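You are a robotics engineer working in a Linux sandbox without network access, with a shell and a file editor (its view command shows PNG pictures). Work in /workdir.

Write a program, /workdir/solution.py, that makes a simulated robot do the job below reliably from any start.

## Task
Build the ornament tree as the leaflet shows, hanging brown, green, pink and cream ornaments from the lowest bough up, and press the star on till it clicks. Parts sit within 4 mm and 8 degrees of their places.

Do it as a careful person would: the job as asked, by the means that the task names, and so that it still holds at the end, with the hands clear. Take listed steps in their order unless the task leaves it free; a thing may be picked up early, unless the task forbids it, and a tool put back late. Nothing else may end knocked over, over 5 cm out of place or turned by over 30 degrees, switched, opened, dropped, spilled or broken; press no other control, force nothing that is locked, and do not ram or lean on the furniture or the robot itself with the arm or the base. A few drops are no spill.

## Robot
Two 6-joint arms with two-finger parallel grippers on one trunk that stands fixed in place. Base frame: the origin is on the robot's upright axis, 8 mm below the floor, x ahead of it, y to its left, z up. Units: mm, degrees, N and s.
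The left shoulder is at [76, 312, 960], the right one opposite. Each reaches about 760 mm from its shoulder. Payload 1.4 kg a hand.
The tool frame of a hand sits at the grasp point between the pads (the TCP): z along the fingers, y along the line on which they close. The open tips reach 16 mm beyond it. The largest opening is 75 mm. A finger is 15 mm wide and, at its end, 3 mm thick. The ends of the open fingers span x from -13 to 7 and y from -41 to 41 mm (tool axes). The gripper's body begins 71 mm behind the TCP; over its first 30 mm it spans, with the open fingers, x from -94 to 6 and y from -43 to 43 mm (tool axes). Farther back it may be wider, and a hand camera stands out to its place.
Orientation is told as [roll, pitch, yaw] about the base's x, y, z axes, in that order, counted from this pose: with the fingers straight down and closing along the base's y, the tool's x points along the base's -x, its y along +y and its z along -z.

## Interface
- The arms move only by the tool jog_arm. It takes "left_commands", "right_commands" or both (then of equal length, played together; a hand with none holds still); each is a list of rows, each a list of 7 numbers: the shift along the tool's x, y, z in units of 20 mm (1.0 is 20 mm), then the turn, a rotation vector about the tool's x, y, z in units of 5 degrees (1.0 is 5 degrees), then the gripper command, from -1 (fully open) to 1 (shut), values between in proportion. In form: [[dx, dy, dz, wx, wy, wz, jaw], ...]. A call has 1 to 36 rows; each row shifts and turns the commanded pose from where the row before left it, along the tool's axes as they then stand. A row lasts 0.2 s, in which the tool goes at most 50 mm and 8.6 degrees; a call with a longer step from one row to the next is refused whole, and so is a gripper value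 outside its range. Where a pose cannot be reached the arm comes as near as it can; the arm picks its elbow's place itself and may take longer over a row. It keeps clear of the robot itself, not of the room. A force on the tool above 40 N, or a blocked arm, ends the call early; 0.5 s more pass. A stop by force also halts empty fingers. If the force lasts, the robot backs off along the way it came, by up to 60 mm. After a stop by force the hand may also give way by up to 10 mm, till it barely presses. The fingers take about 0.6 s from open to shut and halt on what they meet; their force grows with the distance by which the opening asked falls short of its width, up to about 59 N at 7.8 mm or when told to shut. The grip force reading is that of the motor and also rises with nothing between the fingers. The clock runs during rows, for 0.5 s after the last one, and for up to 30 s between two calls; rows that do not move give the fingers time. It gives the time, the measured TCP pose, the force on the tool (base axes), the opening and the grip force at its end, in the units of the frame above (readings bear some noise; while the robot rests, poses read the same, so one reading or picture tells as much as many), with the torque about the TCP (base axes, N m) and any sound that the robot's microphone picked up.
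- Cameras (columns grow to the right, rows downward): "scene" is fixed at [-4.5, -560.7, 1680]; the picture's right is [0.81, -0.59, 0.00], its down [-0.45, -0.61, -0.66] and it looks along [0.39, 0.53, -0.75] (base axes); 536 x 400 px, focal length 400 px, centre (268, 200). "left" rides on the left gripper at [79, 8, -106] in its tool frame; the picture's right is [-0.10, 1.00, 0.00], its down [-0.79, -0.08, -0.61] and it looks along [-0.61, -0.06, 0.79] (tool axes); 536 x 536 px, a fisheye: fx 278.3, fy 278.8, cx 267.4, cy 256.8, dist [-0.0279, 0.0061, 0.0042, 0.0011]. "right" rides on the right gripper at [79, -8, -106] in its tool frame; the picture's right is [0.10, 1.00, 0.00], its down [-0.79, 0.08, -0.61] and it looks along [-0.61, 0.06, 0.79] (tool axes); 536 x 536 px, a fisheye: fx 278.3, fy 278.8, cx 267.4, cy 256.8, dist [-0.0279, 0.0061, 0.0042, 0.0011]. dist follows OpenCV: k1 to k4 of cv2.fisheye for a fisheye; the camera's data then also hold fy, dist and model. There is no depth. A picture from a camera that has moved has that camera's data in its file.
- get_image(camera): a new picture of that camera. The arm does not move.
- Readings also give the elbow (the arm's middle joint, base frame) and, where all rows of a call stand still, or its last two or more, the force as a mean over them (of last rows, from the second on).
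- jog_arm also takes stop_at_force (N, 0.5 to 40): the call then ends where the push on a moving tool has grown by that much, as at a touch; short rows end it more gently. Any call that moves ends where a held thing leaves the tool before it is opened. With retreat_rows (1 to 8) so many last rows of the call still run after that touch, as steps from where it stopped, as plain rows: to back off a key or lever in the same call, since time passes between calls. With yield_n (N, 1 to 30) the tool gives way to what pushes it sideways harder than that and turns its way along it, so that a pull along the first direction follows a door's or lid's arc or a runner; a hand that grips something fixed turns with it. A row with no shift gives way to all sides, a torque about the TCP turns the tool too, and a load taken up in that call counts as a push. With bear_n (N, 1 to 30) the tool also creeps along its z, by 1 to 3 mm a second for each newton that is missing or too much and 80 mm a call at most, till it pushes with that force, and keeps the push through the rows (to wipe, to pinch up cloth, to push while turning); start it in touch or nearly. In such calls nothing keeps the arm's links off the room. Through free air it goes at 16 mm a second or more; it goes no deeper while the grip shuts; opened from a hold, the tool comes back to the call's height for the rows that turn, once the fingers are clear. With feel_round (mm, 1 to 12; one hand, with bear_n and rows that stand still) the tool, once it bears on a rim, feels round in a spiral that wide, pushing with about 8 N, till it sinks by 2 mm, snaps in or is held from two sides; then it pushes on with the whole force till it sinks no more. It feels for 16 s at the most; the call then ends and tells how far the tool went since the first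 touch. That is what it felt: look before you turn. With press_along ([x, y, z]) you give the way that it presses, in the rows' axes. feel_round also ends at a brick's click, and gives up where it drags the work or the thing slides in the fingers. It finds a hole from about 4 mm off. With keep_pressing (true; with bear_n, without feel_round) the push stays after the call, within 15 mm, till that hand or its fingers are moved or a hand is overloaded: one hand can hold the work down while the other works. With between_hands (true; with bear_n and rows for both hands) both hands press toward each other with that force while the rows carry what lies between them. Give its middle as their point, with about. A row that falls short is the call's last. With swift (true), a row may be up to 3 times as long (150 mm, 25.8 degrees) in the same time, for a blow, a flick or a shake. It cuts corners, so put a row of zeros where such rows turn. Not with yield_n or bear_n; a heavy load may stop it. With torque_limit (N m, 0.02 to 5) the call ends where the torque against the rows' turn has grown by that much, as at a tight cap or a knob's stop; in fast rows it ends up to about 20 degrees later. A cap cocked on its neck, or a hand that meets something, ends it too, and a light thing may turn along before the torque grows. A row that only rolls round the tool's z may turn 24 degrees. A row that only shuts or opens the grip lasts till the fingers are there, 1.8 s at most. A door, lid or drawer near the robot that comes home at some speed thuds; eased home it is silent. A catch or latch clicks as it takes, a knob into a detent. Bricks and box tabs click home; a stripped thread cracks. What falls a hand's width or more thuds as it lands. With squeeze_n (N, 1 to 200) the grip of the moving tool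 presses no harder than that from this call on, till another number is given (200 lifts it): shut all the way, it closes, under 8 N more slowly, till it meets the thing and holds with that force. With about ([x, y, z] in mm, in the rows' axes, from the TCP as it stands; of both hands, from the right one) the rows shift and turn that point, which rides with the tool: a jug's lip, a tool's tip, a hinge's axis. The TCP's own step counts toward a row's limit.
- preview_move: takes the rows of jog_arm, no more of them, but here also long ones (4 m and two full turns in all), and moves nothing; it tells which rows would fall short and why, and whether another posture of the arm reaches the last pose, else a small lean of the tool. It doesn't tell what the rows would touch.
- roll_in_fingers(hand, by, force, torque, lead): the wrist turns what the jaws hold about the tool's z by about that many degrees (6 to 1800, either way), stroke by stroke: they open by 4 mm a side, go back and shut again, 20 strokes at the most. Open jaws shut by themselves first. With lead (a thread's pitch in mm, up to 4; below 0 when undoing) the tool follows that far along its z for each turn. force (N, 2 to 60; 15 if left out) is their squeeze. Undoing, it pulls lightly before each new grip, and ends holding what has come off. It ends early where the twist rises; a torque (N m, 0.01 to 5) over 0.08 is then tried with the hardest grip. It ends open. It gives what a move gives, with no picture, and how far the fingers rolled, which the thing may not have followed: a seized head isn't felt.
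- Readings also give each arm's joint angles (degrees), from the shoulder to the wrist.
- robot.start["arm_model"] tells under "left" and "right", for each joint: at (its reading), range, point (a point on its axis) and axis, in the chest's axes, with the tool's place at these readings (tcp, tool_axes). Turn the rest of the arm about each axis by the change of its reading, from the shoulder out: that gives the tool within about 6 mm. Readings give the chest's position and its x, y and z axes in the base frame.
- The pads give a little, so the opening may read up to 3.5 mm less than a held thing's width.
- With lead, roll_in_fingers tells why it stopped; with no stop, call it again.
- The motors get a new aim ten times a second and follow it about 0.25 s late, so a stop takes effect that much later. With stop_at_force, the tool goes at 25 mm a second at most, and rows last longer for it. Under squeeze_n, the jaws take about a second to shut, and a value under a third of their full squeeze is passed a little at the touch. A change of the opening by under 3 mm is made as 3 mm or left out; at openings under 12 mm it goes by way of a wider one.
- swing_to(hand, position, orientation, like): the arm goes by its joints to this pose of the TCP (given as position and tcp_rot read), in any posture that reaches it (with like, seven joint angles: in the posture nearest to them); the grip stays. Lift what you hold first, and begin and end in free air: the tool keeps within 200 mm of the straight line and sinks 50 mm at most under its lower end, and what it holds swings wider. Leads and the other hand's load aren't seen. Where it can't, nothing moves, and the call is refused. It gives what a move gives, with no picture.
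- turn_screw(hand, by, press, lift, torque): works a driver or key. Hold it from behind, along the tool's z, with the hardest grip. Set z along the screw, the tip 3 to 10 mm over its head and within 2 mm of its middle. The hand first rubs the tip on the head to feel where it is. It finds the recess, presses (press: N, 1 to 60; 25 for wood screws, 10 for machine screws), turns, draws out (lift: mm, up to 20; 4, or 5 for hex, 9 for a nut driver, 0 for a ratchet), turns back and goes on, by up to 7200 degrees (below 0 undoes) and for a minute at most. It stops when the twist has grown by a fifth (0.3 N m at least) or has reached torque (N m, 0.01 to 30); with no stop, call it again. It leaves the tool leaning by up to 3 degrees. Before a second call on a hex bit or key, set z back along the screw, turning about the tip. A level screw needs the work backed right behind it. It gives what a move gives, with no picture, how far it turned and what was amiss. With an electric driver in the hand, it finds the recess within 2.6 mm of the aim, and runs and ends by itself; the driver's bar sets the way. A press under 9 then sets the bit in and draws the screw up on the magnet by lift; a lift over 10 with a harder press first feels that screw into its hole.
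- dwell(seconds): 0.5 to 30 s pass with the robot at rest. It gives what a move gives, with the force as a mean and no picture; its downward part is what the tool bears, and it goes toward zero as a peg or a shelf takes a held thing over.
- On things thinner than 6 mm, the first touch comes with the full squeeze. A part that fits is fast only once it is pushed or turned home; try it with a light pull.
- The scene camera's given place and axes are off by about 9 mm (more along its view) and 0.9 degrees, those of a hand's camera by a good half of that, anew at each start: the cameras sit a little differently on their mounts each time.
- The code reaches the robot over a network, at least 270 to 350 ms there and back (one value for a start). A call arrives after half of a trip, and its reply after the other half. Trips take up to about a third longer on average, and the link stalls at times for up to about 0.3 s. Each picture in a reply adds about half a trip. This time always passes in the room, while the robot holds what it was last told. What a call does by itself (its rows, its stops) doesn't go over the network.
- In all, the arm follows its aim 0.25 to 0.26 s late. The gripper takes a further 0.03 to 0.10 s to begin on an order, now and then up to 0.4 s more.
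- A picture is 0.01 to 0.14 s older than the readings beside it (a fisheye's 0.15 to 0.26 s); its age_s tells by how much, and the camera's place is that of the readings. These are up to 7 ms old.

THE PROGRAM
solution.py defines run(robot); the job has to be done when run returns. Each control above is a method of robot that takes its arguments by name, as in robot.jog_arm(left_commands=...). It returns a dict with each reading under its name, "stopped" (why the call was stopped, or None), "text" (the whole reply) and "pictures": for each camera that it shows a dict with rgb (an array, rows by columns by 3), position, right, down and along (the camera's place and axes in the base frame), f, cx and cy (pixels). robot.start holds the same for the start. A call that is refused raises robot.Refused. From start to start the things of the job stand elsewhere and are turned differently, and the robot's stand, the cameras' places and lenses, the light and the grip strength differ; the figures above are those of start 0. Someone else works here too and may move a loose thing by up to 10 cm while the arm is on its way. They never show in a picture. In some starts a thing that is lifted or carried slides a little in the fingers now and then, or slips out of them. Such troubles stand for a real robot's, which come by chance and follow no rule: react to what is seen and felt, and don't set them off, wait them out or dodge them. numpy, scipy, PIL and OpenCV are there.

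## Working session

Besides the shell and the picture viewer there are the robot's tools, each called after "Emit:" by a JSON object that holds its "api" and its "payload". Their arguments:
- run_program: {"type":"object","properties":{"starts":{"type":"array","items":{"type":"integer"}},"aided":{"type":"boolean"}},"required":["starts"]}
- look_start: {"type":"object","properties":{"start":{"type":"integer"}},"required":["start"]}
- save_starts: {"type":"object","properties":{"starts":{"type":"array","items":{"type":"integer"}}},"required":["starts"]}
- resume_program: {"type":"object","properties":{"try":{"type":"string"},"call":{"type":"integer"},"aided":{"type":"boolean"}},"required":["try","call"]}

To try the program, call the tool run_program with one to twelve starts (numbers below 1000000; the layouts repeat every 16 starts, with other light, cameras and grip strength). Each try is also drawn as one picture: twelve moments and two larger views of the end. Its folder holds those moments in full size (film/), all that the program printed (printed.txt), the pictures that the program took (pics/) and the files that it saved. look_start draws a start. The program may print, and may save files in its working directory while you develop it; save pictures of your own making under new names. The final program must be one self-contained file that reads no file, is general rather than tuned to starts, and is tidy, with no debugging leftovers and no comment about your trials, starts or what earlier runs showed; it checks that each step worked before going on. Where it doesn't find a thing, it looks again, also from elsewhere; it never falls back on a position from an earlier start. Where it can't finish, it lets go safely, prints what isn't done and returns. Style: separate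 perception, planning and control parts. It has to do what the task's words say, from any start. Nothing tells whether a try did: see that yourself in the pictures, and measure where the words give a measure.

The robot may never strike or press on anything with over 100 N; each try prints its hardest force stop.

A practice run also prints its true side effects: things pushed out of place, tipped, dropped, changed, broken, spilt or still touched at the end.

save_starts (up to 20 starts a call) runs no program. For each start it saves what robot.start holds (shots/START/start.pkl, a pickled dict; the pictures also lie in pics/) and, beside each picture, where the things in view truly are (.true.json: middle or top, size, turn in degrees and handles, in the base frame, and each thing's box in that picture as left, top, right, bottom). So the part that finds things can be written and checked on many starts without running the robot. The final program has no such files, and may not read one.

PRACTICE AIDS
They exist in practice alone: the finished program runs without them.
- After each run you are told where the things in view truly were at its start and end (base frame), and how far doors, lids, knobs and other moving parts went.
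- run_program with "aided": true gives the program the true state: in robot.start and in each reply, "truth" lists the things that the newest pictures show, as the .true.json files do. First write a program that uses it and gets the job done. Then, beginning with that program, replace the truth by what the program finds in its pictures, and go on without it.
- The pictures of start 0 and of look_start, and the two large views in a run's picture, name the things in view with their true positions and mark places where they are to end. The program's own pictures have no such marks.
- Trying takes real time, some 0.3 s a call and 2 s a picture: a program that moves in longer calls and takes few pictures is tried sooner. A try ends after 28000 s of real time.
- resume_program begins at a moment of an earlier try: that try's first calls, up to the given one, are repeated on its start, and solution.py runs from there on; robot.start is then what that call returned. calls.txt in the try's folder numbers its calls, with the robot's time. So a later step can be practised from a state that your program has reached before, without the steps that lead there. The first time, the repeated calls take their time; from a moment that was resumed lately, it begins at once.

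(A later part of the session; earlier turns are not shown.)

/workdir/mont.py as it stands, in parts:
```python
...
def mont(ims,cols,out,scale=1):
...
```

View /workdir/runs/036_start94/film.png

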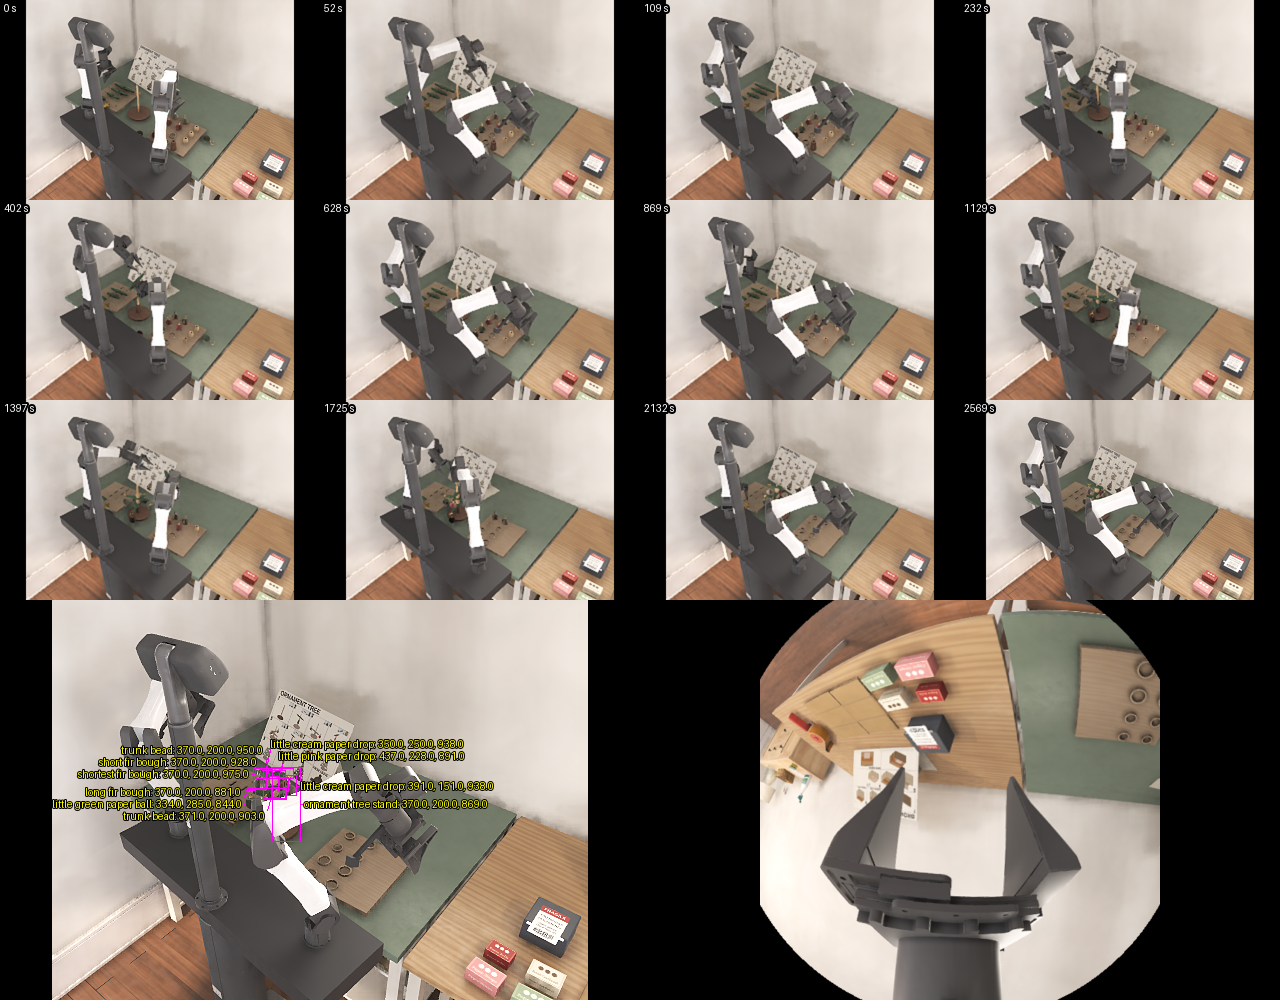

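View /workdir/runs/036_start86/film.png

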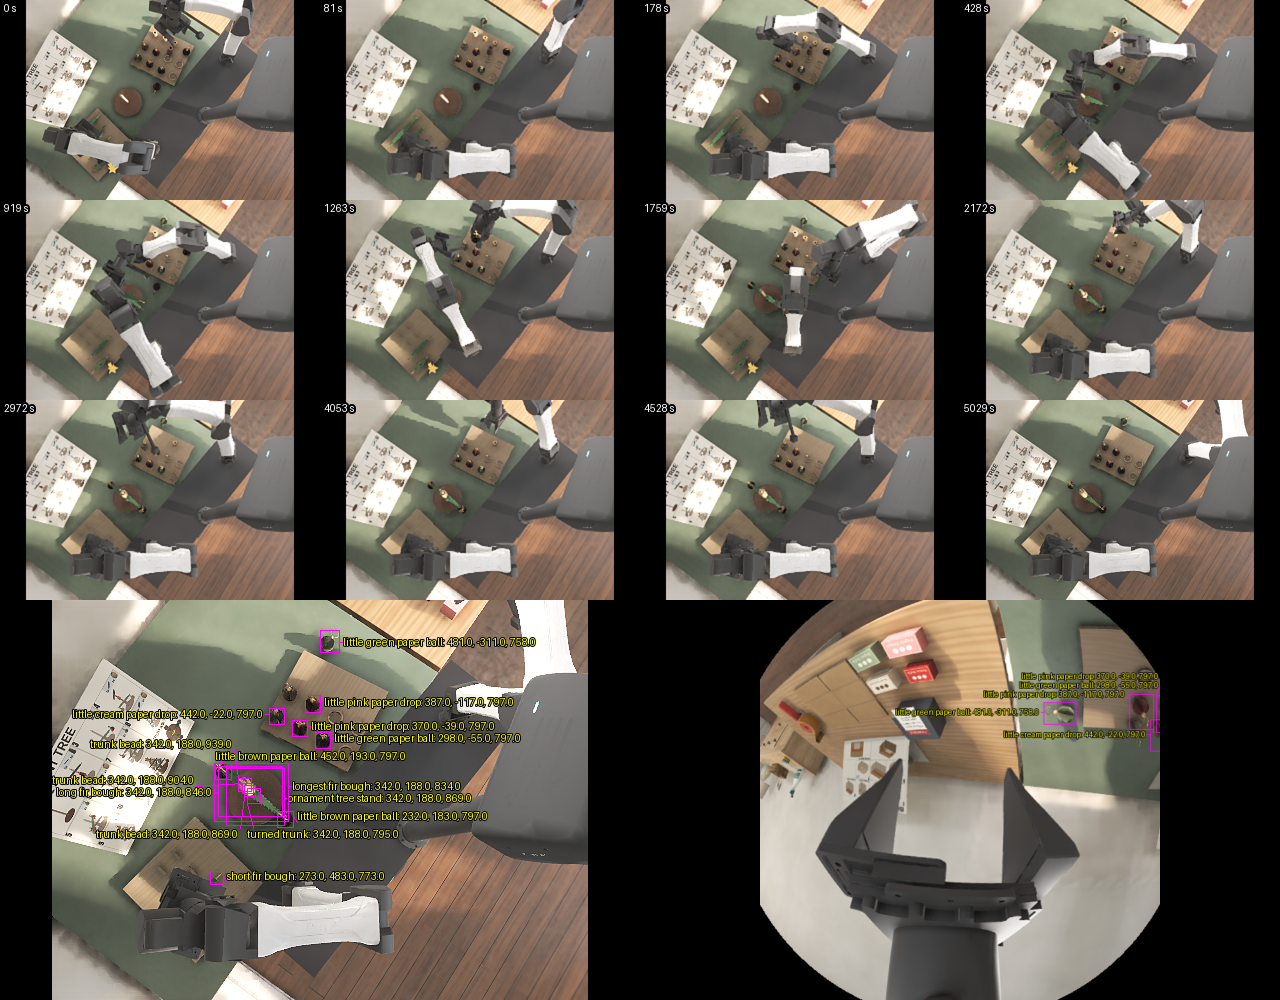

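```bash
cd /workdir; ls runs/036_start94 | head; ls runs/036_start94/pics | wc -l; ls runs/036_start94/pics | tail -6; ls runs/036_start86/pics | wc -l; head -c 1200 runs/036_start94/calls.txt; cat runs/036_start94/pics/$(ls runs/036_start94/pics | grep json | tail -1); cat src/g_world.py
```

```text
calls.txt
film
film.png
pics
printed.txt
solution.py
622
962_left.json
962_left.png
964_left.json
964_left.png
966_left.json
966_left.png
1530
1 2.1 s jog_arm
2 4.3 s jog_arm
3 6.4 s jog_arm
4 9.8 s jog_arm
5 11.0 s jog_arm
6 12.1 s jog_arm
7 14.3 s jog_arm
8 14.6 s get_image
9 17.8 s jog_arm
10 18.1 s get_image
11 20.5 s jog_arm
12 20.8 s get_image
13 24.4 s jog_arm
14 24.8 s get_image
15 27.3 s jog_arm
16 27.6 s get_image
17 30.8 s jog_arm
18 31.1 s get_image
19 34.7 s jog_arm
20 35.0 s get_image
21 39.5 s jog_arm
22 39.8 s get_image
23 45.6 s jog_arm
24 45.9 s get_image
25 52.0 s jog_arm
26 52.3 s get_image
27 55.5 s jog_arm
28 55.8 s get_image
29 60.2 s jog_arm
30 61.2 s jog_arm
31 63.5 s jog_arm
32 63.8 s get_image
33 67.2 s jog_arm
34 67.5 s get_image
35 69.9 s jog_arm
36 70.2 s get_image
37 73.8 s jog_arm
38 74.1 s get_image
39 76.7 s jog_arm
40 77.0 s get_image
41 80.2 s jog_arm
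42 80.5 s get_image
43 84.1 s jog_arm
44 84.4 s get_image
45 88.6 s jog_arm
46 88.9 s get_image
47 94.8 s jog_arm
48 95.1 s get_image
49 100.7 s jog_arm
50 101.0 s get_image
51 104.2 s jog_arm
52 104.5 s get_image
53 108.9 s jog_arm
54 141.5 s jog_arm
55 141.8 s get_image
56 144.9 s jog_arm
57 145.2 s get_image
58 147.7 s jog_arm
59 148.0 s get_image
60 151.2 s jog_arm
61 151.5 s get_image
62 157.9 s jog_arm
63 161.8 s jog_arm
64 162.1 s g{"position": [180.6, 252.2, 904.3], "right": [-0.7208, 0.6613, 0.2079], "down": [0.5542, 0.3696, 0.7459], "along": [0.4164, 0.6528, -0.6328], "f": 278.3, "cx": 267.4, "cy": 256.8, "fy": 278.8, "dist": [-0.0279, 0.0061, 0.0042, 0.0011], "model": "fisheye", "age_s": 0.213}FAINT, SEEN, CLEAR = 0.3, 0.42, 0.6


@dataclass(eq=False)
class Part:
    kind: Kind
    pose: np.ndarray
    refusals: int = 0
    spin_known: bool = True

    @property
    def place(self):
        return self.pose[:3, 3]

    @property
    def blocks(self):
        return [block.carried(self.pose) for block in self.kind.blocks]


def without_holes(shape):
    return Shape(shape.solids, shape.wires)


def squeezed(load, opening):
    """A held part's shape; paper gives way between the fingers."""
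    shape = load.kind.shape
    if load.kind.family != "ornament":
        return shape
    (body, cap), closing = shape.solids, load.pose[1, :3]
    corners = body.corners - (1 - opening / ORNAMENT) * np.outer(body.corners @ closing, closing)
    return replace(shape, solids=[Solid(body.material, corners), cap])


def slips(load, pictures):
    """Poses (tool frame) that a part may have slipped into: it turns most easily about the line on which the fingers close."""
    kind, tool, random = load.kind, pictures[0].tool, np.random.default_rng(0)
    if kind.turned:
        return turn(EY, [15, -15, 32, -32, 55, -55, 80, -80]) @ load.pose
    poses = nudged(frame(), random.normal(0, (3, 0, 3, 10, 40, 10), (3000, 6))) @ load.pose
    if kind.family == "ornament":
        poses = poses @ turn(EZ, random.uniform(-90, 90, len(poses)))
    match = (RingMatch if kind.family == "ornament" else ColourMatch)(kind, pictures)
    return inverse(tool) @ match.breed(tool @ poses, [0.3, 0.3, 0.3, 1, 1, 1], 4)


def fit_load(load, spot, pictures, others=(), unsure=False):
    """Fits a part that is gripped at a spot, with other guesses, to the holding hand's picture and the other hand's.

    Gives the pictures as placed in the holder's reckoning, and the guesses at the part and the hand.
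    """
    kind, tool, hand, shape = load.kind, pictures[0].tool, hand_screen(pictures[0]), squeezed(load, pictures[0].opening)

    def centred(pose, spread):
        return Guess(shape, tool @ frame(-apply(pose, spot) * EY) @ pose, spread, tool[:3, :3], shade=0.2)

    def best_of(poses):
        rivals = [centred(pose, (4, 0.7, 4, 12, 12, 12)) for pose in poses]
        best_fit(rivals, pictures, 9, (EXACT, STEADY), [hand, *others])
        slides = norm([apply(inverse(tool) @ rival.pose, spot) for rival in rivals] - apply(load.pose, spot))
        scores = [rival.evidence for rival in rivals] - (slides / 4) ** 2 + 3 * (np.arange(len(rivals)) == 0)
        return inverse(tool) @ rivals[scores.argmax()].pose

    pose = load.pose
    if unsure:
        pictures = fit([hand], pictures, 8, (EXACT, OTHER_ARM), [Guess(shape, tool @ pose), *others])
        pose = best_of([pose, *slips(load, pictures)])
        pose = best_of(pose @ kind.lookalikes[::2 if kind.family == "bough" else 1])
    held = centred(pose, (2, 1, 2, 3, 6, 3))
    views = fit([held, *others, hand], pictures, 8 if unsure else 6, (EXACT, OTHER_ARM))
    if held.support < (FAINT + SEEN) / 2:
        raise Setback(f"the {kind.name} is not to be seen in the fingers")
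    pose = inverse(tool) @ held.pose
    if kind.turned and held.seen.get("hole", 0) < SEEN:
        pose[:3, :3] = axes_along(pose[:3, 2], load.pose[:3, 0])
    else:
        load.spin_known |= unsure
    load.pose = pose
    return views, [held, hand]


class World:
    """What is known of the table: furniture, stand, loose parts, and by step the parts built in (stand frame)."""

    def __init__(self, pictures, cloud, stand):
        self.stand, self.height, self.built, self.mirages = stand, stand[2, 3] - POST - DISC, {}, []
        self.table = find_table(pictures, self.height)
        depth, width, top = self.table.half
        room = [box((-900, width + 30, -300), (900, width + 300, 1200)),
                box((depth + 30, -900, -300), (depth + 300, 900, 1200)),
                box((-depth, -width - 600, 0), (depth, -width, top + 30)),
                box((-depth, -width - 600, 0), (depth, -width - 100, top + 160))]
        self.leaflet = find_leaflet(cloud, self.table, self.height)
        self.fixtures = [self.table, self.leaflet, *(block.carried(self.table.pose) for block in room)]
        self.take_stock(pictures)

    def take_stock(self, pictures):
        """Finds the boards and all loose parts afresh."""
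        self.boards, self.loose = find_boards(pictures, self.table, self.height), []
        self.boards += [drum(24, 0, BOARD / 2 + SEAT).carried(self.boards[1].pose @ frame([x, y, 0]))
                        for x, y in itertools.product(SEAT_ROWS, SEAT_COLUMNS)]
        self.boards += [Block(self.boards[0].pose @ frame(place), (16, 4, RAIL / 2)) for place in RAILS]
        for kind in KIT:
            for merit, part in self.suspects(kind, pictures, self.missing(kind) + 1) if self.missing(kind) else ():
                if merit > SEEN and self.missing(kind) and self.vacant(part.place):
                    self.loose.append(part)

    def missing(self, kind):
        return KIT[kind] - sum(part.kind is kind for part in self.loose + self.tree)

    def vacant(self, place):
        return all(norm(place - part.place) > 24 for part in self.loose + self.tree)

    def floors(self, kind):
        return self.height + np.array([0, BOARD] + [BOARD + RAIL] * (kind.family == "bough"))

    def suspects(self, kind, pictures, count):
        """(merit, part) for what might be parts of a kind that are not known yet, the likeliest first."""
        taken = widened((block for part in self.loose + self.tree for block in part.blocks), 3)
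        taken += [drum(92 if kind is TRUNK else 14, -POST - DISC, 0).carried(self.stand), replace(self.leaflet, radius=25)]
        found = find_parts(kind, pictures, self.table, self.floors(kind), taken, 6 if kind.family == "bough" else count)
        parts = [(merit, Part(kind, guess.pose)) for merit, guess in found]
        return [(merit, part) for merit, part in parts if merit > (CLEAR if self.disproved(part) > 1 else 0.2)]

    def disproved(self, part):
        """How often a close look has found no such part in this place."""
        return sum(mirage.kind is part.kind and norm(mirage.place - part.place) < 20 for mirage in self.mirages)

    def examine(self, part, pictures):
        """Takes a loose part's pose from close pictures, or forgets it; tells whether it is still there."""
        kind = part.kind
        _, found = settle(kind, pictures, part.place, self.floors(kind))
        starts = [part.pose] + ([found.pose] if found else [])
        best = best_fit([Guess(kind.shape, start @ twin, (5, 5, 4, 8, 8, 15)) for start in starts for twin in kind.lookalikes],
                        pictures, 5)
        if best.merit > SEEN:
            stands = abs(best.pose[2, 2]) > 0.995
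            part.pose = upright(best.pose) if stands else best.pose
            part.spin_known = not kind.turned or stands and best.seen.get("hole", 0) > SEEN
        else:
            self.loose.remove(part)
            self.mirages.append(part)
        return best.merit > SEEN

    def square_up(self, pictures):
        """Takes the place and turn of the square post from close pictures; tells whether it is still there."""
        shape = self.tree_guess().shape
        yaws = range(-80, 91, 10) if shape.wires else (0, 22, 45, -22)
        best = best_fit([Guess(shape, self.stand @ turn(EZ, yaw), (8, 8, 4, 0.5, 0.5, 20)) for yaw in yaws], pictures, 10, ROAMING)
        there = best.merit > (SEEN if shape.wires else CLEAR)
        if there:
            twins = best.pose @ QUARTERS[::1 + bool(shape.wires)]
            self.stand = upright(twins[np.argmax(twins[:, :3, 0] @ self.stand[:3, 0])])
        return there

    def tree_guess(self, without=None):
        solids, wires = list(STAND.solids), []
        for part in self.built.values():
            if part is not without:
                hangs = part.kind.family == "ornament"
                solids += [Solid("" if hangs else s.material, apply(part.pose, s.corners)) for s in part.kind.shape.solids]
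                wires += [apply(part.pose, wire) for wire in part.kind.shape.wires if not hangs]
        return Guess(replace(STAND, solids=solids, wires=wires), self.stand, (5, 5, 3, 0.4, 0.4, 1.5 if wires else 0.2))

    def scaffold(self, step):
        """Guesses at the tree and, apart from it, at the bough that a step's ornament goes on."""
        limb = self.built.get(step.limb)
        boughs = [Guess(without_holes(limb.kind.shape), self.stand @ limb.pose, (4, 4, 3, 2, 2, 2))] if limb else []
        return [self.tree_guess(limb), *boughs]

    def anchor(self, step):
        """The frame in which a step's way counts: that of the stand, but for the play of an ornament's bough."""
        return self.stand @ self.built[step.limb].pose @ inverse(step.limb.way[-1]) if step.limb else self.stand

    def adopt(self, step, scaffold, pictures, screens):
        """Takes over the poses of a fitted scaffold, after trying the post a width aside and the bough tipped either way."""
        rivals = [replace(scaffold[0], pose=scaffold[0].pose @ frame(6.5 * aside)) for aside in (0 * EX, EX, -EX, EY, -EY)]
        tree = scaffold[0] = best_fit(rivals, pictures, 4, screens=[*scaffold[1:], *screens])
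        limb = self.built.get(step.limb)
        if limb:
            pose = tree.pose @ upright(limb.pose)
            rivals = [Guess(scaffold[1].shape, pose @ turn(EY, tilt), (0.7, 0.7, 1, 0.7, 2, 2), pose[:3, :3], shade=0.1)
                      for tilt in (0, TIPPING, -TIPPING)]
            scaffold[1] = best_fit(rivals, pictures, 6, screens=[tree, *screens])
        if scaffold[-1].merit < SEEN:
            raise Setback(f"the place of the {step.kind.name} is not to be seen")
        self.stand = upright(tree.pose)
        if limb:
            self.stand = frame(scaffold[1].pose[:3, 3] - apply(self.stand, limb.place)) @ self.stand
            limb.pose = inverse(self.stand) @ scaffold[1].pose

    def confirm(self, step, pictures):
        """Counts a step's part as built in if the pictures show it in its place."""
        kind, scaffold = step.kind, self.scaffold(step)
        screens = [Guess(kind.shape, self.anchor(step) @ step.way[-1])]
        pictures = fit(scaffold, pictures, 10, screens=screens)
        self.adopt(step, scaffold, pictures, screens)
        place = upright(inverse(self.stand) @ self.anchor(step) @ step.way[-1])
        yaws = {"bough": (0, 5, -5, 12, -12), "ornament": (0, 25, -25)}.get(kind.family, [0])
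        rivals = [Guess(without_holes(kind.shape), self.stand @ place @ turn(EZ, yaw), (4, 4, 4, 4, 4, 10), shade=0.1)
                  for yaw in yaws]
        guess = best_fit(rivals, pictures, 7, screens=scaffold)
        pose = inverse(self.stand) @ guess.pose
        if guess.merit > SEEN and norm((pose - place)[:3, 3] / [12, 12, 12 if kind.family == "ornament" else 6]) < 1:
            self.built[step] = Part(kind, place)
            if kind.family == "bough":
                swivel = bearing(pose[:3, 0]) - bearing(place[:3, 0])
                play = np.clip(wrap(swivel), -PLAY, PLAY)
                self.stand, self.built[step].pose = self.stand @ turn(EZ, swivel - play), place @ turn(EZ, play)
        return step in self.built

    def twist(self, trinket, picture):
        """How far an ornament is turned on its hook; None if the picture does not show its ring."""
        shape, tree = trinket.kind.shape, self.tree_guess(trinket)
        views = fit([tree], [picture], 8, screens=[Guess(shape, self.stand @ trinket.pose)])
        pose, fits = frame(apply(tree.pose, trinket.place), (self.stand @ trinket.pose)[:3, :3]), []
        for yaw in range(-45, 46, 15):
            guess = Guess(shape, pose @ turn(EZ, yaw), (3, 3, 3, 1.5, 1.5, 15), shade=0.1)
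            fit([guess], views, 5, screens=[tree])
            twist = bearing((inverse(pose) @ guess.pose)[:3, 0])
            # What seems to be a ring along the bough is the hook.
            if guess.seen.get("wire", 0) > FAINT and abs(twist) < 60:
                fits.append((guess.merit, twist))
        return max(fits)[1] if fits else None

    def swivels(self, square):
        """For each bough that is built in, how far it is turned from lying along or across a bearing."""
        return {limb: wrap(bearing((self.stand @ limb.pose)[:3, 0]) - square, 90)
                for limb in self.built.values() if limb.kind.family == "bough"}

    def square_bearing(self):
        """The bearing of the post's faces, which the boughs tell better than the post itself."""
        rough = bearing(self.stand[:3, 0])
        return rough + np.median(list(self.swivels(rough).values()))

    def askew(self, square, tolerance):
        """(bough, swivel), from the lowest up, for those whose play on the post takes their hooks too far aside."""
        return [(limb, swivel) for limb, swivel in self.swivels(square).items()
                if np.degrees(tolerance / limb.kind.shape.wires[0][1, 0]) < abs(swivel) < 2 * PLAY]

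    def bed(self, part):
        """What a loose part lies on, reckoned from the part itself."""
        level = part.kind.lowest(part.pose)
        on_rails = part.kind.family == "bough" and level > self.height + BOARD + 4 and part.pose[2, 2] > 0.95
        floor = drum(130 if on_rails else 60, -20, 0).carried(frame([*part.place[:2], level - on_rails * (RAIL + 2)]))
        return [floor] + [box((-31, -17, -14), (31, 17, -6)).carried(part.pose)] * bool(on_rails)

    @property
    def tree(self):
        return [Part(part.kind, self.stand @ part.pose) for part in self.built.values()]

    def blocks(self, without=None):
        loose = [block for part in self.loose if part is not without for block in part.blocks]
        built = [block for part in self.built.values() if part is not without for block in part.blocks]
        return ROBOT_BODY + self.fixtures + self.boards + loose + [block.carried(self.stand) for block in STAND_BLOCKS + built]
```

```bash
cd /workdir && for r in runs/036*; do echo $r $(stat -c %y $r/solution.py $r/pics/$(ls -tr $r/pics | head -1) $r/film.png | cut -c12-19); done; awk '$1>=800' runs/036_start94/calls.txt | awk '{printf "%s:%s:%s ", $1,$2,substr($4,1,1)}'; echo; ls runs/036_start94/pics | grep png | sort -n | tail -45 | tr '\n' ' '; cat mont.py; sed -n 385,450p src/i_grasp.py
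```

```text
runs/036_start80 07:19:03 00:00:00 00:00:00
runs/036_start86 07:18:52 00:00:00 00:00:00
runs/036_start90 07:18:52 00:00:00 00:00:00
runs/036_start91 07:18:51 00:00:00 00:00:00
runs/036_start93 07:18:52 00:00:00 00:00:00
runs/036_start94 07:19:02 00:00:00 00:00:00
800:2267.3:j 801:2267.6:g 802:2275.8:j 803:2276.1:g 804:2279.7:j 805:2280.0:g 806:2291.1:j 807:2291.4:g 808:2295.7:j 809:2296.0:g 810:2308.6:j 811:2312.1:j 812:2314.1:j 813:2321.4:j 814:2323.5:j 815:2325.1:j 816:2325.4:g 817:2329.9:j 818:2330.2:g 819:2335.0:j 820:2336.2:j 821:2337.7:j 822:2339.9:j 823:2340.2:g 824:2343.4:j 825:2343.7:g 826:2345.9:j 827:2346.2:g 828:2349.8:j 829:2350.2:g 830:2352.8:j 831:2353.1:g 832:2356.2:j 833:2356.6:g 834:2359.6:j 835:2359.8:g 836:2363.5:j 837:2363.8:g 838:2368.4:j 839:2368.7:g 840:2373.9:j 841:2374.2:g 842:2377.4:j 843:2377.8:g 844:2382.2:j 845:2383.2:j 846:2385.4:j 847:2385.7:g 848:2388.9:j 849:2389.2:g 850:2391.6:j 851:2391.9:g 852:2395.7:j 853:2396.1:g 854:2398.6:j 855:2399.0:g 856:2402.2:j 857:2402.5:g 858:2405.5:j 859:2405.8:g 860:2409.6:j 861:2409.9:g 862:2414.5:j 863:2414.8:g 864:2420.0:j 865:2420.3:g 866:2423.5:j 867:2423.8:g 868:2428.2:j 869:2439.0:j 870:2439.3:g 871:2444.9:j 872:2445.2:g 873:2457.7:j 874:2458.0:g 875:2461.9:j 876:2462.2:g 877:2474.4:j 878:2474.7:g 879:2478.6:j 880:2478.9:g 881:2489.8:j 882:2490.1:g 883:2493.4:j 884:2493.7:g 885:2503.2:j 886:2503.6:g 887:2507.2:j 888:2507.5:g 889:2517.2:j 890:2517.5:g 891:2524.3:j 892:2524.7:g 893:2537.7:j 894:2538.0:g 895:2542.2:j 896:2542.5:g 897:2551.7:j 898:2552.0:g 899:2555.3:j 900:2555.6:g 901:2565.8:j 902:2566.9:j 903:2568.1:j 904:2569.1:j 
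865_left.png 867_left.png 869_left.png 871_left.png 873_left.png 880_left.png 882_left.png 887_left.png 889_left.png 891_left.png 893_left.png 895_left.png 897_left.png 899_left.png 901_left.png 904_left.png 906_left.png 908_left.png 912_right.png 914_right.png 916_right.png 918_right.png 920_right.png 922_right.png 924_right.png 926_right.png 928_right.png 930_right.png 932_right.png 935_left.png 937_left.png 939_left.png 941_left.png 943_left.png 945_left.png 947_left.png 950_left.png 952_left.png 954_left.png 956_left.png 958_left.png 960_left.png 962_left.png 964_left.png 966_left.png import sys,cv2,numpy as np
def mont(ims,cols,out,scale=1):
    ims=[cv2.imread(i) if isinstance(i,str) else i for i in ims]
    ims=[cv2.resize(i,None,fx=scale,fy=scale,interpolation=cv2.INTER_CUBIC if scale>1 else cv2.INTER_AREA) for i in ims]
    h=max(i.shape[0] for i in ims);w=max(i.shape[1] for i in ims)
    rows=(len(ims)+cols-1)//cols
    M=np.zeros((rows*h,cols*w,3),np.uint8)
    for k,i in enumerate(ims):
        M[k//cols*h:k//cols*h+i.shape[0],k%cols*w:k%cols*w+i.shape[1]]=i
    cv2.imwrite(out,M)
if __name__=='__main__':
    mont(sys.argv[4:],int(sys.argv[2]),sys.argv[1],float(sys.argv[3]))

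def stretch(model, places):
    """How far places are from the distance at which an arm works best."""
    return abs(norm((places - model.base[:3, 3])[:, :2]) - 360)


def shoving(model, part, blocks, bed, table, random, count=12000):
    """(merit, tool poses, shift): how the fingertips come down beside a loose part and push it to a handier spot."""
    kind, level, opening = part.kind, part.kind.lowest(part.pose), np.full(count, FORK)
    course, behind, length, share, pitch, roll, spin = random.uniform(
        [0, 15, 30, 0, -70, -40, -115], [360, 55, 130, 0.4, 10, 40, 115], (count, 7)).T
    way = rotation(course[:, None] * EZ) @ EX
    tips, shifts = part.place - behind[:, None] * way, length[:, None] * way
    start = frame(tips) @ tool_axes(bearing(tips - model.base[:3, 3]), pitch, roll) @ turn(EZ, spin) @ frame(-16 * EZ)
    lowest = apply(start, hand_spheres(model.side, FORK)[:4, :3])[..., 2].min(-1)
    start = raised(start, level + 4 + share * (part.place[2] - level) - lowest)
    end = frame(shifts + (behind[:, None] - 15) * way) @ start
    tools = np.stack([raised(start, APPROACH), raised(start, 15), start, frame(shifts / 2) @ start, end, raised(end, APPROACH)], 1)
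    room = room_round(kind, frame(np.linspace(0, 1, 6)[:, None, None] * shifts) @ part.pose, blocks, table)
    wanted = (room.min(0) > np.minimum(room[0], 0) - 1) & (inland(table, part.place + shifts) > 60)
    merit = ease(model, [(tools[:, :3], opening, blocks + bed + part.blocks), (tools[:, 3:], opening, blocks)], wanted)
    merit += room[-1] / 20 - stretch(model, part.place + shifts) / 50 - behind / 30
    return merit.max(), tools[merit.argmax(), ::2], shifts[merit.argmax()]


def nudging(model, limb, swivel, blocks, random, count=8000):
    """(merit, tool poses): how a fingertip comes up to the side of a bough on the tree and pushes it back by its swivel."""
    length, sense, opening = limb.kind.shape.wires[0][0, 0], -np.sign(swivel), np.full(count, FORK)
    ends = limb.pose @ turn(EZ, -swivel) @ random.choice(limb.kind.alike, count)
    out, low, pitch, roll, spin = random.uniform([0.5, 0, -110, -80, -115], [0.9, 6, 0, 80, 115], (count, 5)).T
    tips, way = (ends @ frame(np.outer(out * length, EX) - np.outer(low, EZ)))[:, :3, 3], sense * ends[:, :3, 1]
    tools = frame(tips) @ tool_axes(bearing(tips - model.base[:3, 3]), pitch, roll) @ turn(EZ, spin) @ frame(-16 * EZ)
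    edges = np.linspace(FINGER[:3], FINGER[1:4], 8).reshape(-1, 3) + FORK / 2 * EY
    x, y, z = apply(inverse(ends) @ tools, np.vstack([edges, edges * [1, -1, 1]])).T
    overlap = np.where(abs(z) < 5.5, sense * y + breadth(limb.kind, x) / 2, -FAR).max(0)
    tools = frame(-(overlap[:, None] + [APPROACH, 30, 15, 0])[..., None] * way[:, None]) @ tools[:, None]
    merit = ease(model, [(tools, opening, widened(blocks, BERTH)), (tools[:, :3], opening, limb.blocks)], overlap > 5)
    merit += 3 * out + 2 * np.sum(tools[:, 0, :3, 2] * way, -1)
    return merit.max(), tools[merit.argmax(), [0, 2, 3]]


def untwisting(model, trinket, twist, blocks):
    """(merit, grasp) for taking hold of an ornament on its hook and turning it back by its twist."""
    grasps = grasps_for(trinket.kind)
    legs = [(withdrawn(pose @ grasps.tool, [0, 15, 30, APPROACH]), grasps.width + SPARE, widened(blocks, BERTH / 2))
            for pose in trinket.pose @ turn(EZ, [0, -twist / 2, -twist])]
    merit = 3 * ease(model, legs, grasps.placing > -np.inf) + grasps.placing + grasps.carrying
    return merit.max(), grasps[[merit.argmax()]]


def unloading(model, load, opening, blocks, table, random, count=6000):
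    """A tool pose in which a held part all but rests on a free spot of the table."""
    kind = load.kind
    spots = apply(table.pose, random.uniform(-1, 1, (count, 3)) * (table.half - 90) * [1, 1, 0] + table.half * EZ)
    tilt, drop = random.exponential(8, count), 2 + random.exponential(6, count)
    poses = turn(EZ, random.uniform(0, 360, count)) @ turn(EX, tilt) @ turn(EZ, random.uniform(0, 360, count))
    poses = poses @ random.choice(kind.rests.reshape(-1, 4, 4), count) @ random.choice(kind.alike, count)
    poses = frame(spots) @ raised(poses, drop - kind.lowest(poses))
    tools, room = poses @ inverse(load.pose), room_round(kind, poses, blocks, table)
    legs = [(np.concatenate([lifted(tools, [0, APPROACH]), withdrawn(tools, [APPROACH])], 1), np.full(count, opening + SPARE), blocks)]
    merit = ease(model, legs, room > 10) + room / 15 - tilt / 8 - drop / 5 - (stretch(model, spots) / 70) ** 2
    if merit.max() == -np.inf:
        raise Setback(f"found no place to put the {kind.name} down")
    return tools[merit.argmax()]
```

```bash
cd /workdir && sed -n 1,112p src/i_grasp.py; grep -n -i "star" src/e_kit.py src/f_find.py
```

```text
# =============================================================================
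# Planning: grasps, hand-overs and places
# =============================================================================

# By how much a hand opens wider than a part: as a rule, and in a tight corner.
SPARE, TIGHT = 11.0, 6.0
# The opening of a hand that pushes a part.
FORK = 12
# Where the forearm is, is less well known than where the hand is.
PADDING = 12.0
# The room that a hand keeps from the tree if it can: a bough swivels at the lightest touch.
BERTH = 6.0
HOVER = 12.0
APPROACH = 45.0
WIGGLE = 4.0
CORNERS = (QUARTERS @ turn(EZ, 45))[:, :3, 0]
FIRMEST = 200.0
STAR_PUSHES = (3, 6, 9, 13, 17, 21, 25, 29, 33)


@dataclass
class Grasps:
    """Tool poses in a part's frame, the spots, widths and forces of their grips, and their merits for carrying and placing."""

    tool: np.ndarray
    spot: np.ndarray
    width: np.ndarray
    force: np.ndarray
    carrying: np.ndarray
    placing: np.ndarray

    def __getitem__(self, index):
        return Grasps(*(values[index] for values in vars(self).values()))

    @property
    def gape(self):
        """How wide a hand opens to take the part from the other one."""
        return np.maximum(self.width + SPARE + 3, 30)


def hand_gaps(side, tools, openings, blocks):
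    """The least distance from the blocks of a hand at each of the tool poses."""
    least, steps = np.zeros(len(tools)), np.round(openings / 2) * 2
    for opening in np.unique(steps):
        chosen = np.flatnonzero(steps == opening)
        for batch in np.array_split(chosen, len(chosen) // 2000 + 1):
            least[batch] = gaps(carried_spheres(tools[batch], hand_spheres(side, opening)), blocks).min(-1)
    return least


def breadth(limb, along):
    return np.interp(abs(along), [16, limb.shape.wires[0][0, 0]], [25, 13])


@cache
def grasps_for(kind):
    """Random grasps of a kind of part, in which the hand touches it only with the pads."""
    random, count = np.random.default_rng(0), {"bough": 40000, "star": 40000}.get(kind.family, 10000)
    spin, depth, style = random.uniform([0, 2, 0], [360, 7, 1], (count, 3)).T
    spot, (slant, carrying, placing) = np.zeros((count, 3)), np.zeros((3, count))
    approach, force = random.uniform(0, 360, count), np.full(count, 30.0)
    if kind.family == "bough":
        length, flat, askew = kind.shape.wires[0][0, 0], style < 0.2, style > 0.4
        spot[:, 0] = random.uniform(8 - length, length - 8, count) * np.where(askew, 1, random.random(count))
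        spin = random.choice([0, 180], count)
        slant = askew * random.uniform(-40, 40, count) + flat * random.choice([-90, 90], count)
        across, lean = breadth(kind, spot[:, 0]), np.radians(abs(slant))
        width = across * np.cos(lean) + 12 * np.sin(lean)
        # A slanted grip holds two opposite edges, of which one lies deeper between the fingers.
        stagger = askew * abs(across * np.sin(lean) - 12 * np.cos(lean))
        # Fingertips that lean along the bough reach down with a corner.
        corner = 6 * abs(np.sin(np.radians(approach))) * (random.random(count) < 0.5) * (lean < 0.2)
        depth = depth + (5 + corner) * ~flat - stagger / 2 * (lean > 0.2)
        carrying = -abs(spot[:, 0]) / np.where(flat, 80, 20) - askew * (1 + lean * (depth - 4))
        # Held by its edges, a bough would pivot in the fingers and jam on the post.
        placing, force = np.where(flat, -abs(spot[:, 0]) / 20, -np.inf), np.where(askew, 25, FIRMEST)
    elif kind.family == "trunk":
        spot[:, 2] = random.uniform(-18, 23, count)
        width, carrying = 34 - 0.16 * spot[:, 2], -abs(spot[:, 2]) / 60
    elif kind.family == "bead":
        width = np.full(count, 31.0)
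    elif kind.family == "star":
        # By the tube, by the faces, or from a point to the opposite notch.
        style = np.digitize(style, [0.6, 0.75])
        point, over = 72 * random.integers(1, 5, count) * (style == 2), random.choice([0, 180], count)
        outward = np.choose(style, [random.uniform(-41, -32, count), random.uniform(0, 8, count), 5])
        spot = outward[:, None] * (rotation(point[:, None] * EY) @ EZ)
        spin, slant = np.choose(style, [spin, over, 90]), (style == 2) * (point + over + 90)
        width, depth = np.choose(style, [20.0, 10, 50]), depth + np.choose(style, [5, 4, 6])
        carrying, placing = np.choose(style, [0, 0, -3]), np.choose(style, [0, -1, -np.inf])
        # Pinched hard or aslant by its rim, the star would spring out of the fingers.
        carrying, force = carrying - (style == 2) * abs(wrap(approach - 90, 180)) / 15, np.where(style == 2, 7, FIRMEST)
    else:
        slant, width = random.normal(0, 4 if "drop" in kind.name else 30, count), np.full(count, ORNAMENT)
        carrying, force = -abs(slant) / 90, np.full(count, 4.0)
    tool = frame(spot) @ turn(EZ, spin) @ turn(EX, slant) @ turn(EY, approach) @ frame(-depth[:, None] * EZ)
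    if kind is STAR:
        # Fingers that graze a point as they close on the tube twist the star.
        grazing = (style == 0) & (hand_gaps(1, tool, width, kind.blocks[1:]) < 1.8)
        carrying, placing = carrying - grazing, np.where(grazing, -np.inf, placing)
    grasps = Grasps(tool, spot, width, force, carrying - (depth / 16) ** 2, placing)
    return grasps[hand_gaps(1, tool, width + 6, kind.blocks) > 0]


def lifted(tool, heights):
    """The tool drawn upward within the plane of its fingers."""
    closing = tool[..., :3, 1]
    return frame(np.asarray(heights, float)[:, None] * unit(EZ - closing * closing[..., 2:])[..., None, :]) @ tool[..., None, :, :]


def withdrawn(tool, distances):
    return tool[..., None, :, :] @ frame(-np.asarray(distances, float)[:, None] * EZ)
src/e_kit.py:9:STAR_TUBE = 44.0
src/e_kit.py:86:        return turn(EZ, {"ornament": [0, 45, 90, -45], "star": [0]}.get(self.family, [0, 30, -30]))
src/e_kit.py:129:def star():
src/e_kit.py:132:    solids.append(Solid("gold", lathe((4.8, -8), (9.9, -20), (9.9, -STAR_TUBE))))
src/e_kit.py:134:    blocks = [drum(10, -STAR_TUBE, -10), drum(15, -5, 5).carried(turn(EX, 90)), *(Block(pose, (2, 3, 7), 2) for pose in points)]
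src/e_kit.py:136:    return Kind("star", "star", Shape(solids, holes=[circle(3.7) - (STAR_TUBE - 1) * EZ]), blocks, np.array(spheres),
src/e_kit.py:156:STAR = star()
src/e_kit.py:157:KIT = {STAR: 1, BEAD: 3, **dict.fromkeys(BOUGHS, 1), TRUNK: 1, **dict.fromkeys(ORNAMENTS[::-1], 2)}
src/f_find.py:44:        start = frame(grid[top] + POST * EZ)
src/f_find.py:45:        views = showing(pictures, apply(start, np.linspace(0, -POST, 8)[:, None] * EZ), 10)
src/f_find.py:46:        guesses = [Guess(shape, raised(start, z) @ turn(EZ, yaw), (10, 10, 20, 2, 2, 20))
src/f_find.py:79:        start = frame([*centre, height + BOARD / 2]) @ turn(EZ, yaw)
src/f_find.py:80:        guess = Guess(Shape([Solid("board", mirrored(BOARD_HALF))]), start, (10, 10, 2, 0.3, 0.3, 4))
src/f_find.py:81:        fit([guess], showing(pictures, apply(start, circle(140, 8)), 6), 16)
```

```bash
cd /workdir; ls runs/036_start94/pics | grep png | sort -n | tail -60 | head -24 | tr '\n' ' '; awk '$1>=775 && $1<=819' runs/036_start94/calls.txt | awk '{printf "%s:%s:%s ", $1,$2,substr($4,1,1)}'; cat > mm.py <<'EOF'
import sys,cv2,glob
from mont import mont
run,cols,scale=sys.argv[1],int(sys.argv[2]),float(sys.argv[3]);ims=[]
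for n in sys.argv[4:]:
    f=glob.glob(f'runs/{run}/pics/{int(n):03d}_*.png')[0];im=cv2.convertScaleAbs(cv2.imread(f)[::-1,::-1][68:468,68:468].copy(),alpha=1.2)
    cv2.putText(im,f.split('/')[-1],(4,20),0,0.7,(255,255,0),2);ims.append(im)
mont(ims,cols,'v/m.png',scale)
EOF
python3 mm.py 036_start94 4 0.9 $(ls runs/036_start94/pics | grep png | sort -n | tail -50 | head -12 | cut -d_ -f1)
```

```text
831_left.png 833_left.png 835_left.png 839_right.png 841_right.png 843_right.png 845_right.png 847_right.png 849_right.png 851_right.png 853_right.png 855_right.png 857_right.png 860_right.png 863_left.png 865_left.png 867_left.png 869_left.png 871_left.png 873_left.png 880_left.png 882_left.png 887_left.png 889_left.png 775:2209.5:j 776:2209.8:g 777:2213.2:j 778:2213.5:g 779:2216.1:j 780:2216.4:g 781:2219.6:j 782:2219.9:g 783:2222.5:j 784:2222.8:g 785:2226.0:j 786:2226.3:g 787:2229.3:j 788:2229.6:g 789:2233.0:j 790:2233.4:g 791:2237.6:j 792:2237.8:g 793:2243.0:j 794:2243.4:g 795:2246.6:j 796:2246.9:g 797:2251.3:j 798:2262.8:j 799:2263.1:g 800:2267.3:j 801:2267.6:g 802:2275.8:j 803:2276.1:g 804:2279.7:j 805:2280.0:g 806:2291.1:j 807:2291.4:g 808:2295.7:j 809:2296.0:g 810:2308.6:j 811:2312.1:j 812:2314.1:j 813:2321.4:j 814:2323.5:j 815:2325.1:j 816:2325.4:g 817:2329.9:j 818:2330.2:g 819:2335.0:j 
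```

View /workdir/v/m.png

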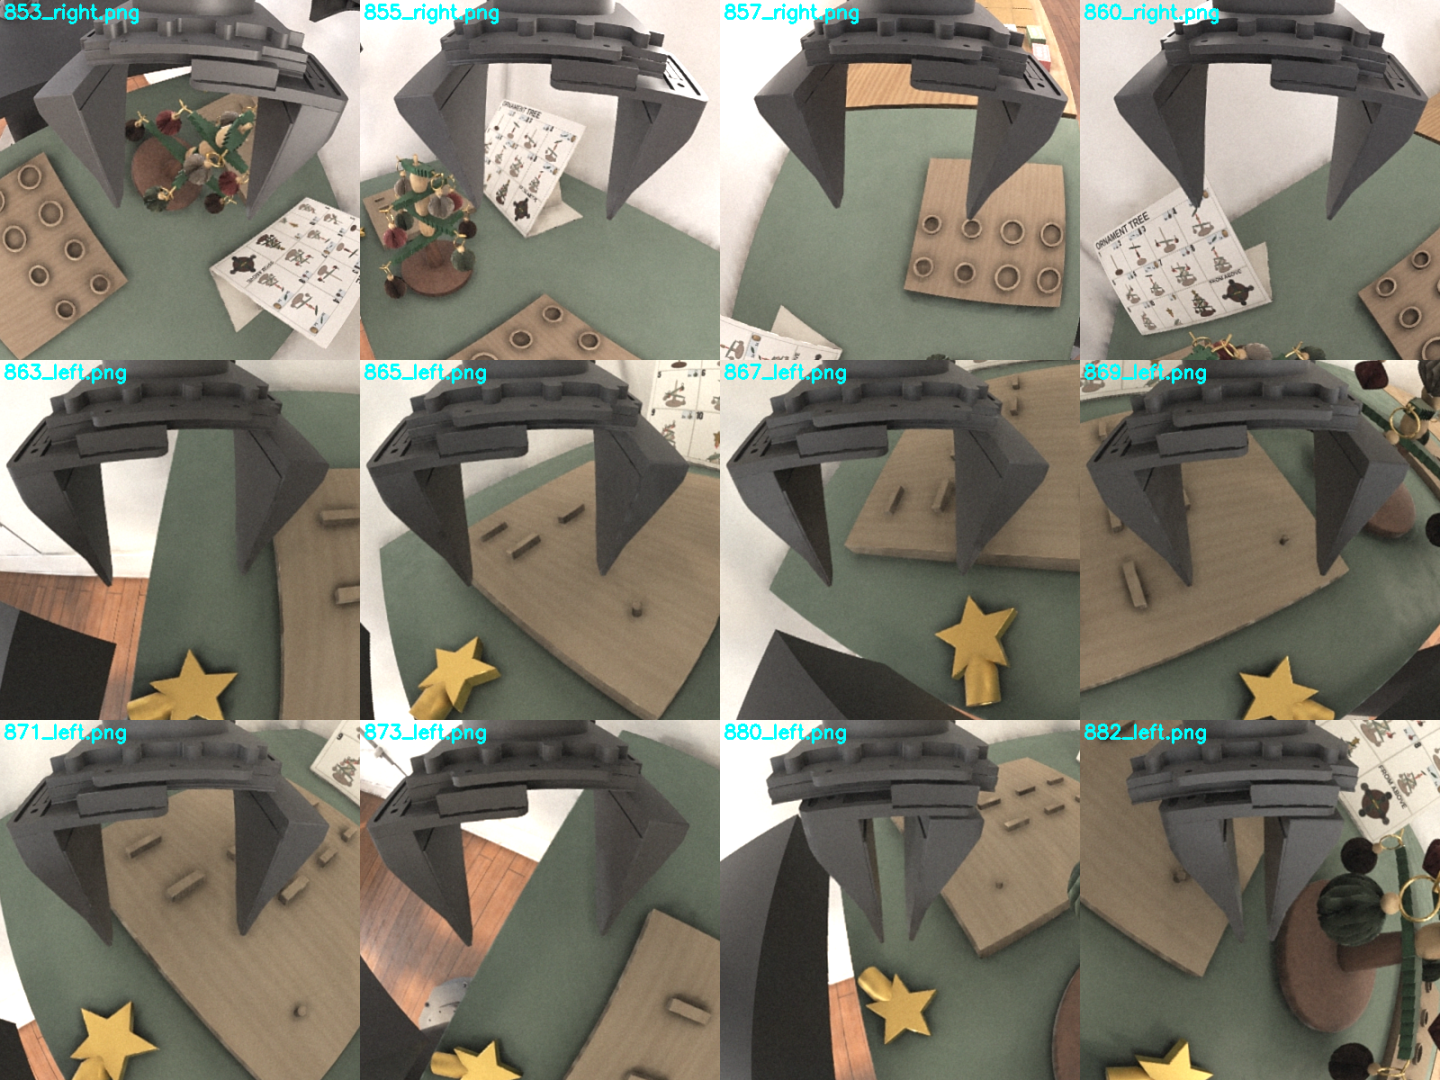

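```bash
cd /workdir; ls runs/036_start94/pics | grep png | sort -n | tail -90 | head -30 | tr '\n' ' '; awk '$1>=715 && $1<=756' runs/036_start94/calls.txt | awk '{printf "%s:%s:%s ", $1,$2,substr($4,1,1)}'; sed -i 's/\[68:468,68:468\]/[110:510,68:468]/' mm.py; python3 mm.py 036_start94 4 0.9 $(ls runs/036_start94/pics | grep png | sort -n | tail -77 | head -10 | cut -d_ -f1) 964 966
```

```text
736_right.png 744_left.png 746_left.png 749_right.png 751_right.png 754_right.png 762_right.png 763_left.png 765_right.png 766_left.png 773_left.png 775_left.png 777_left.png 779_left.png 781_left.png 783_left.png 786_left.png 793_left.png 795_left.png 799_left.png 808_left.png 810_left.png 815_left.png 817_left.png 819_left.png 821_left.png 823_left.png 825_left.png 827_left.png 829_left.png 715:2071.8:g 716:2076.6:j 717:2077.0:g 718:2084.3:j 719:2084.6:g 720:2089.9:j 721:2090.2:g 722:2102.2:j 723:2106.4:j 724:2106.8:g 725:2108.7:j 726:2111.2:j 727:2112.4:j 728:2113.6:j 729:2115.6:j 730:2118.1:j 731:2118.4:g 732:2122.6:j 733:2122.9:g 734:2128.9:j 735:2131.5:j 736:2131.8:g 737:2133.8:j 738:2136.5:j 739:2137.5:j 740:2138.5:j 741:2143.4:j 742:2144.8:j 743:2146.8:j 744:2148.7:j 745:2149.0:g 746:2152.8:j 747:2153.1:g 748:2159.0:j 749:2160.3:j 750:2161.5:j 751:2163.8:j 752:2164.1:g 753:2167.3:j 754:2167.6:g 755:2169.9:j 756:2170.3:g 
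```

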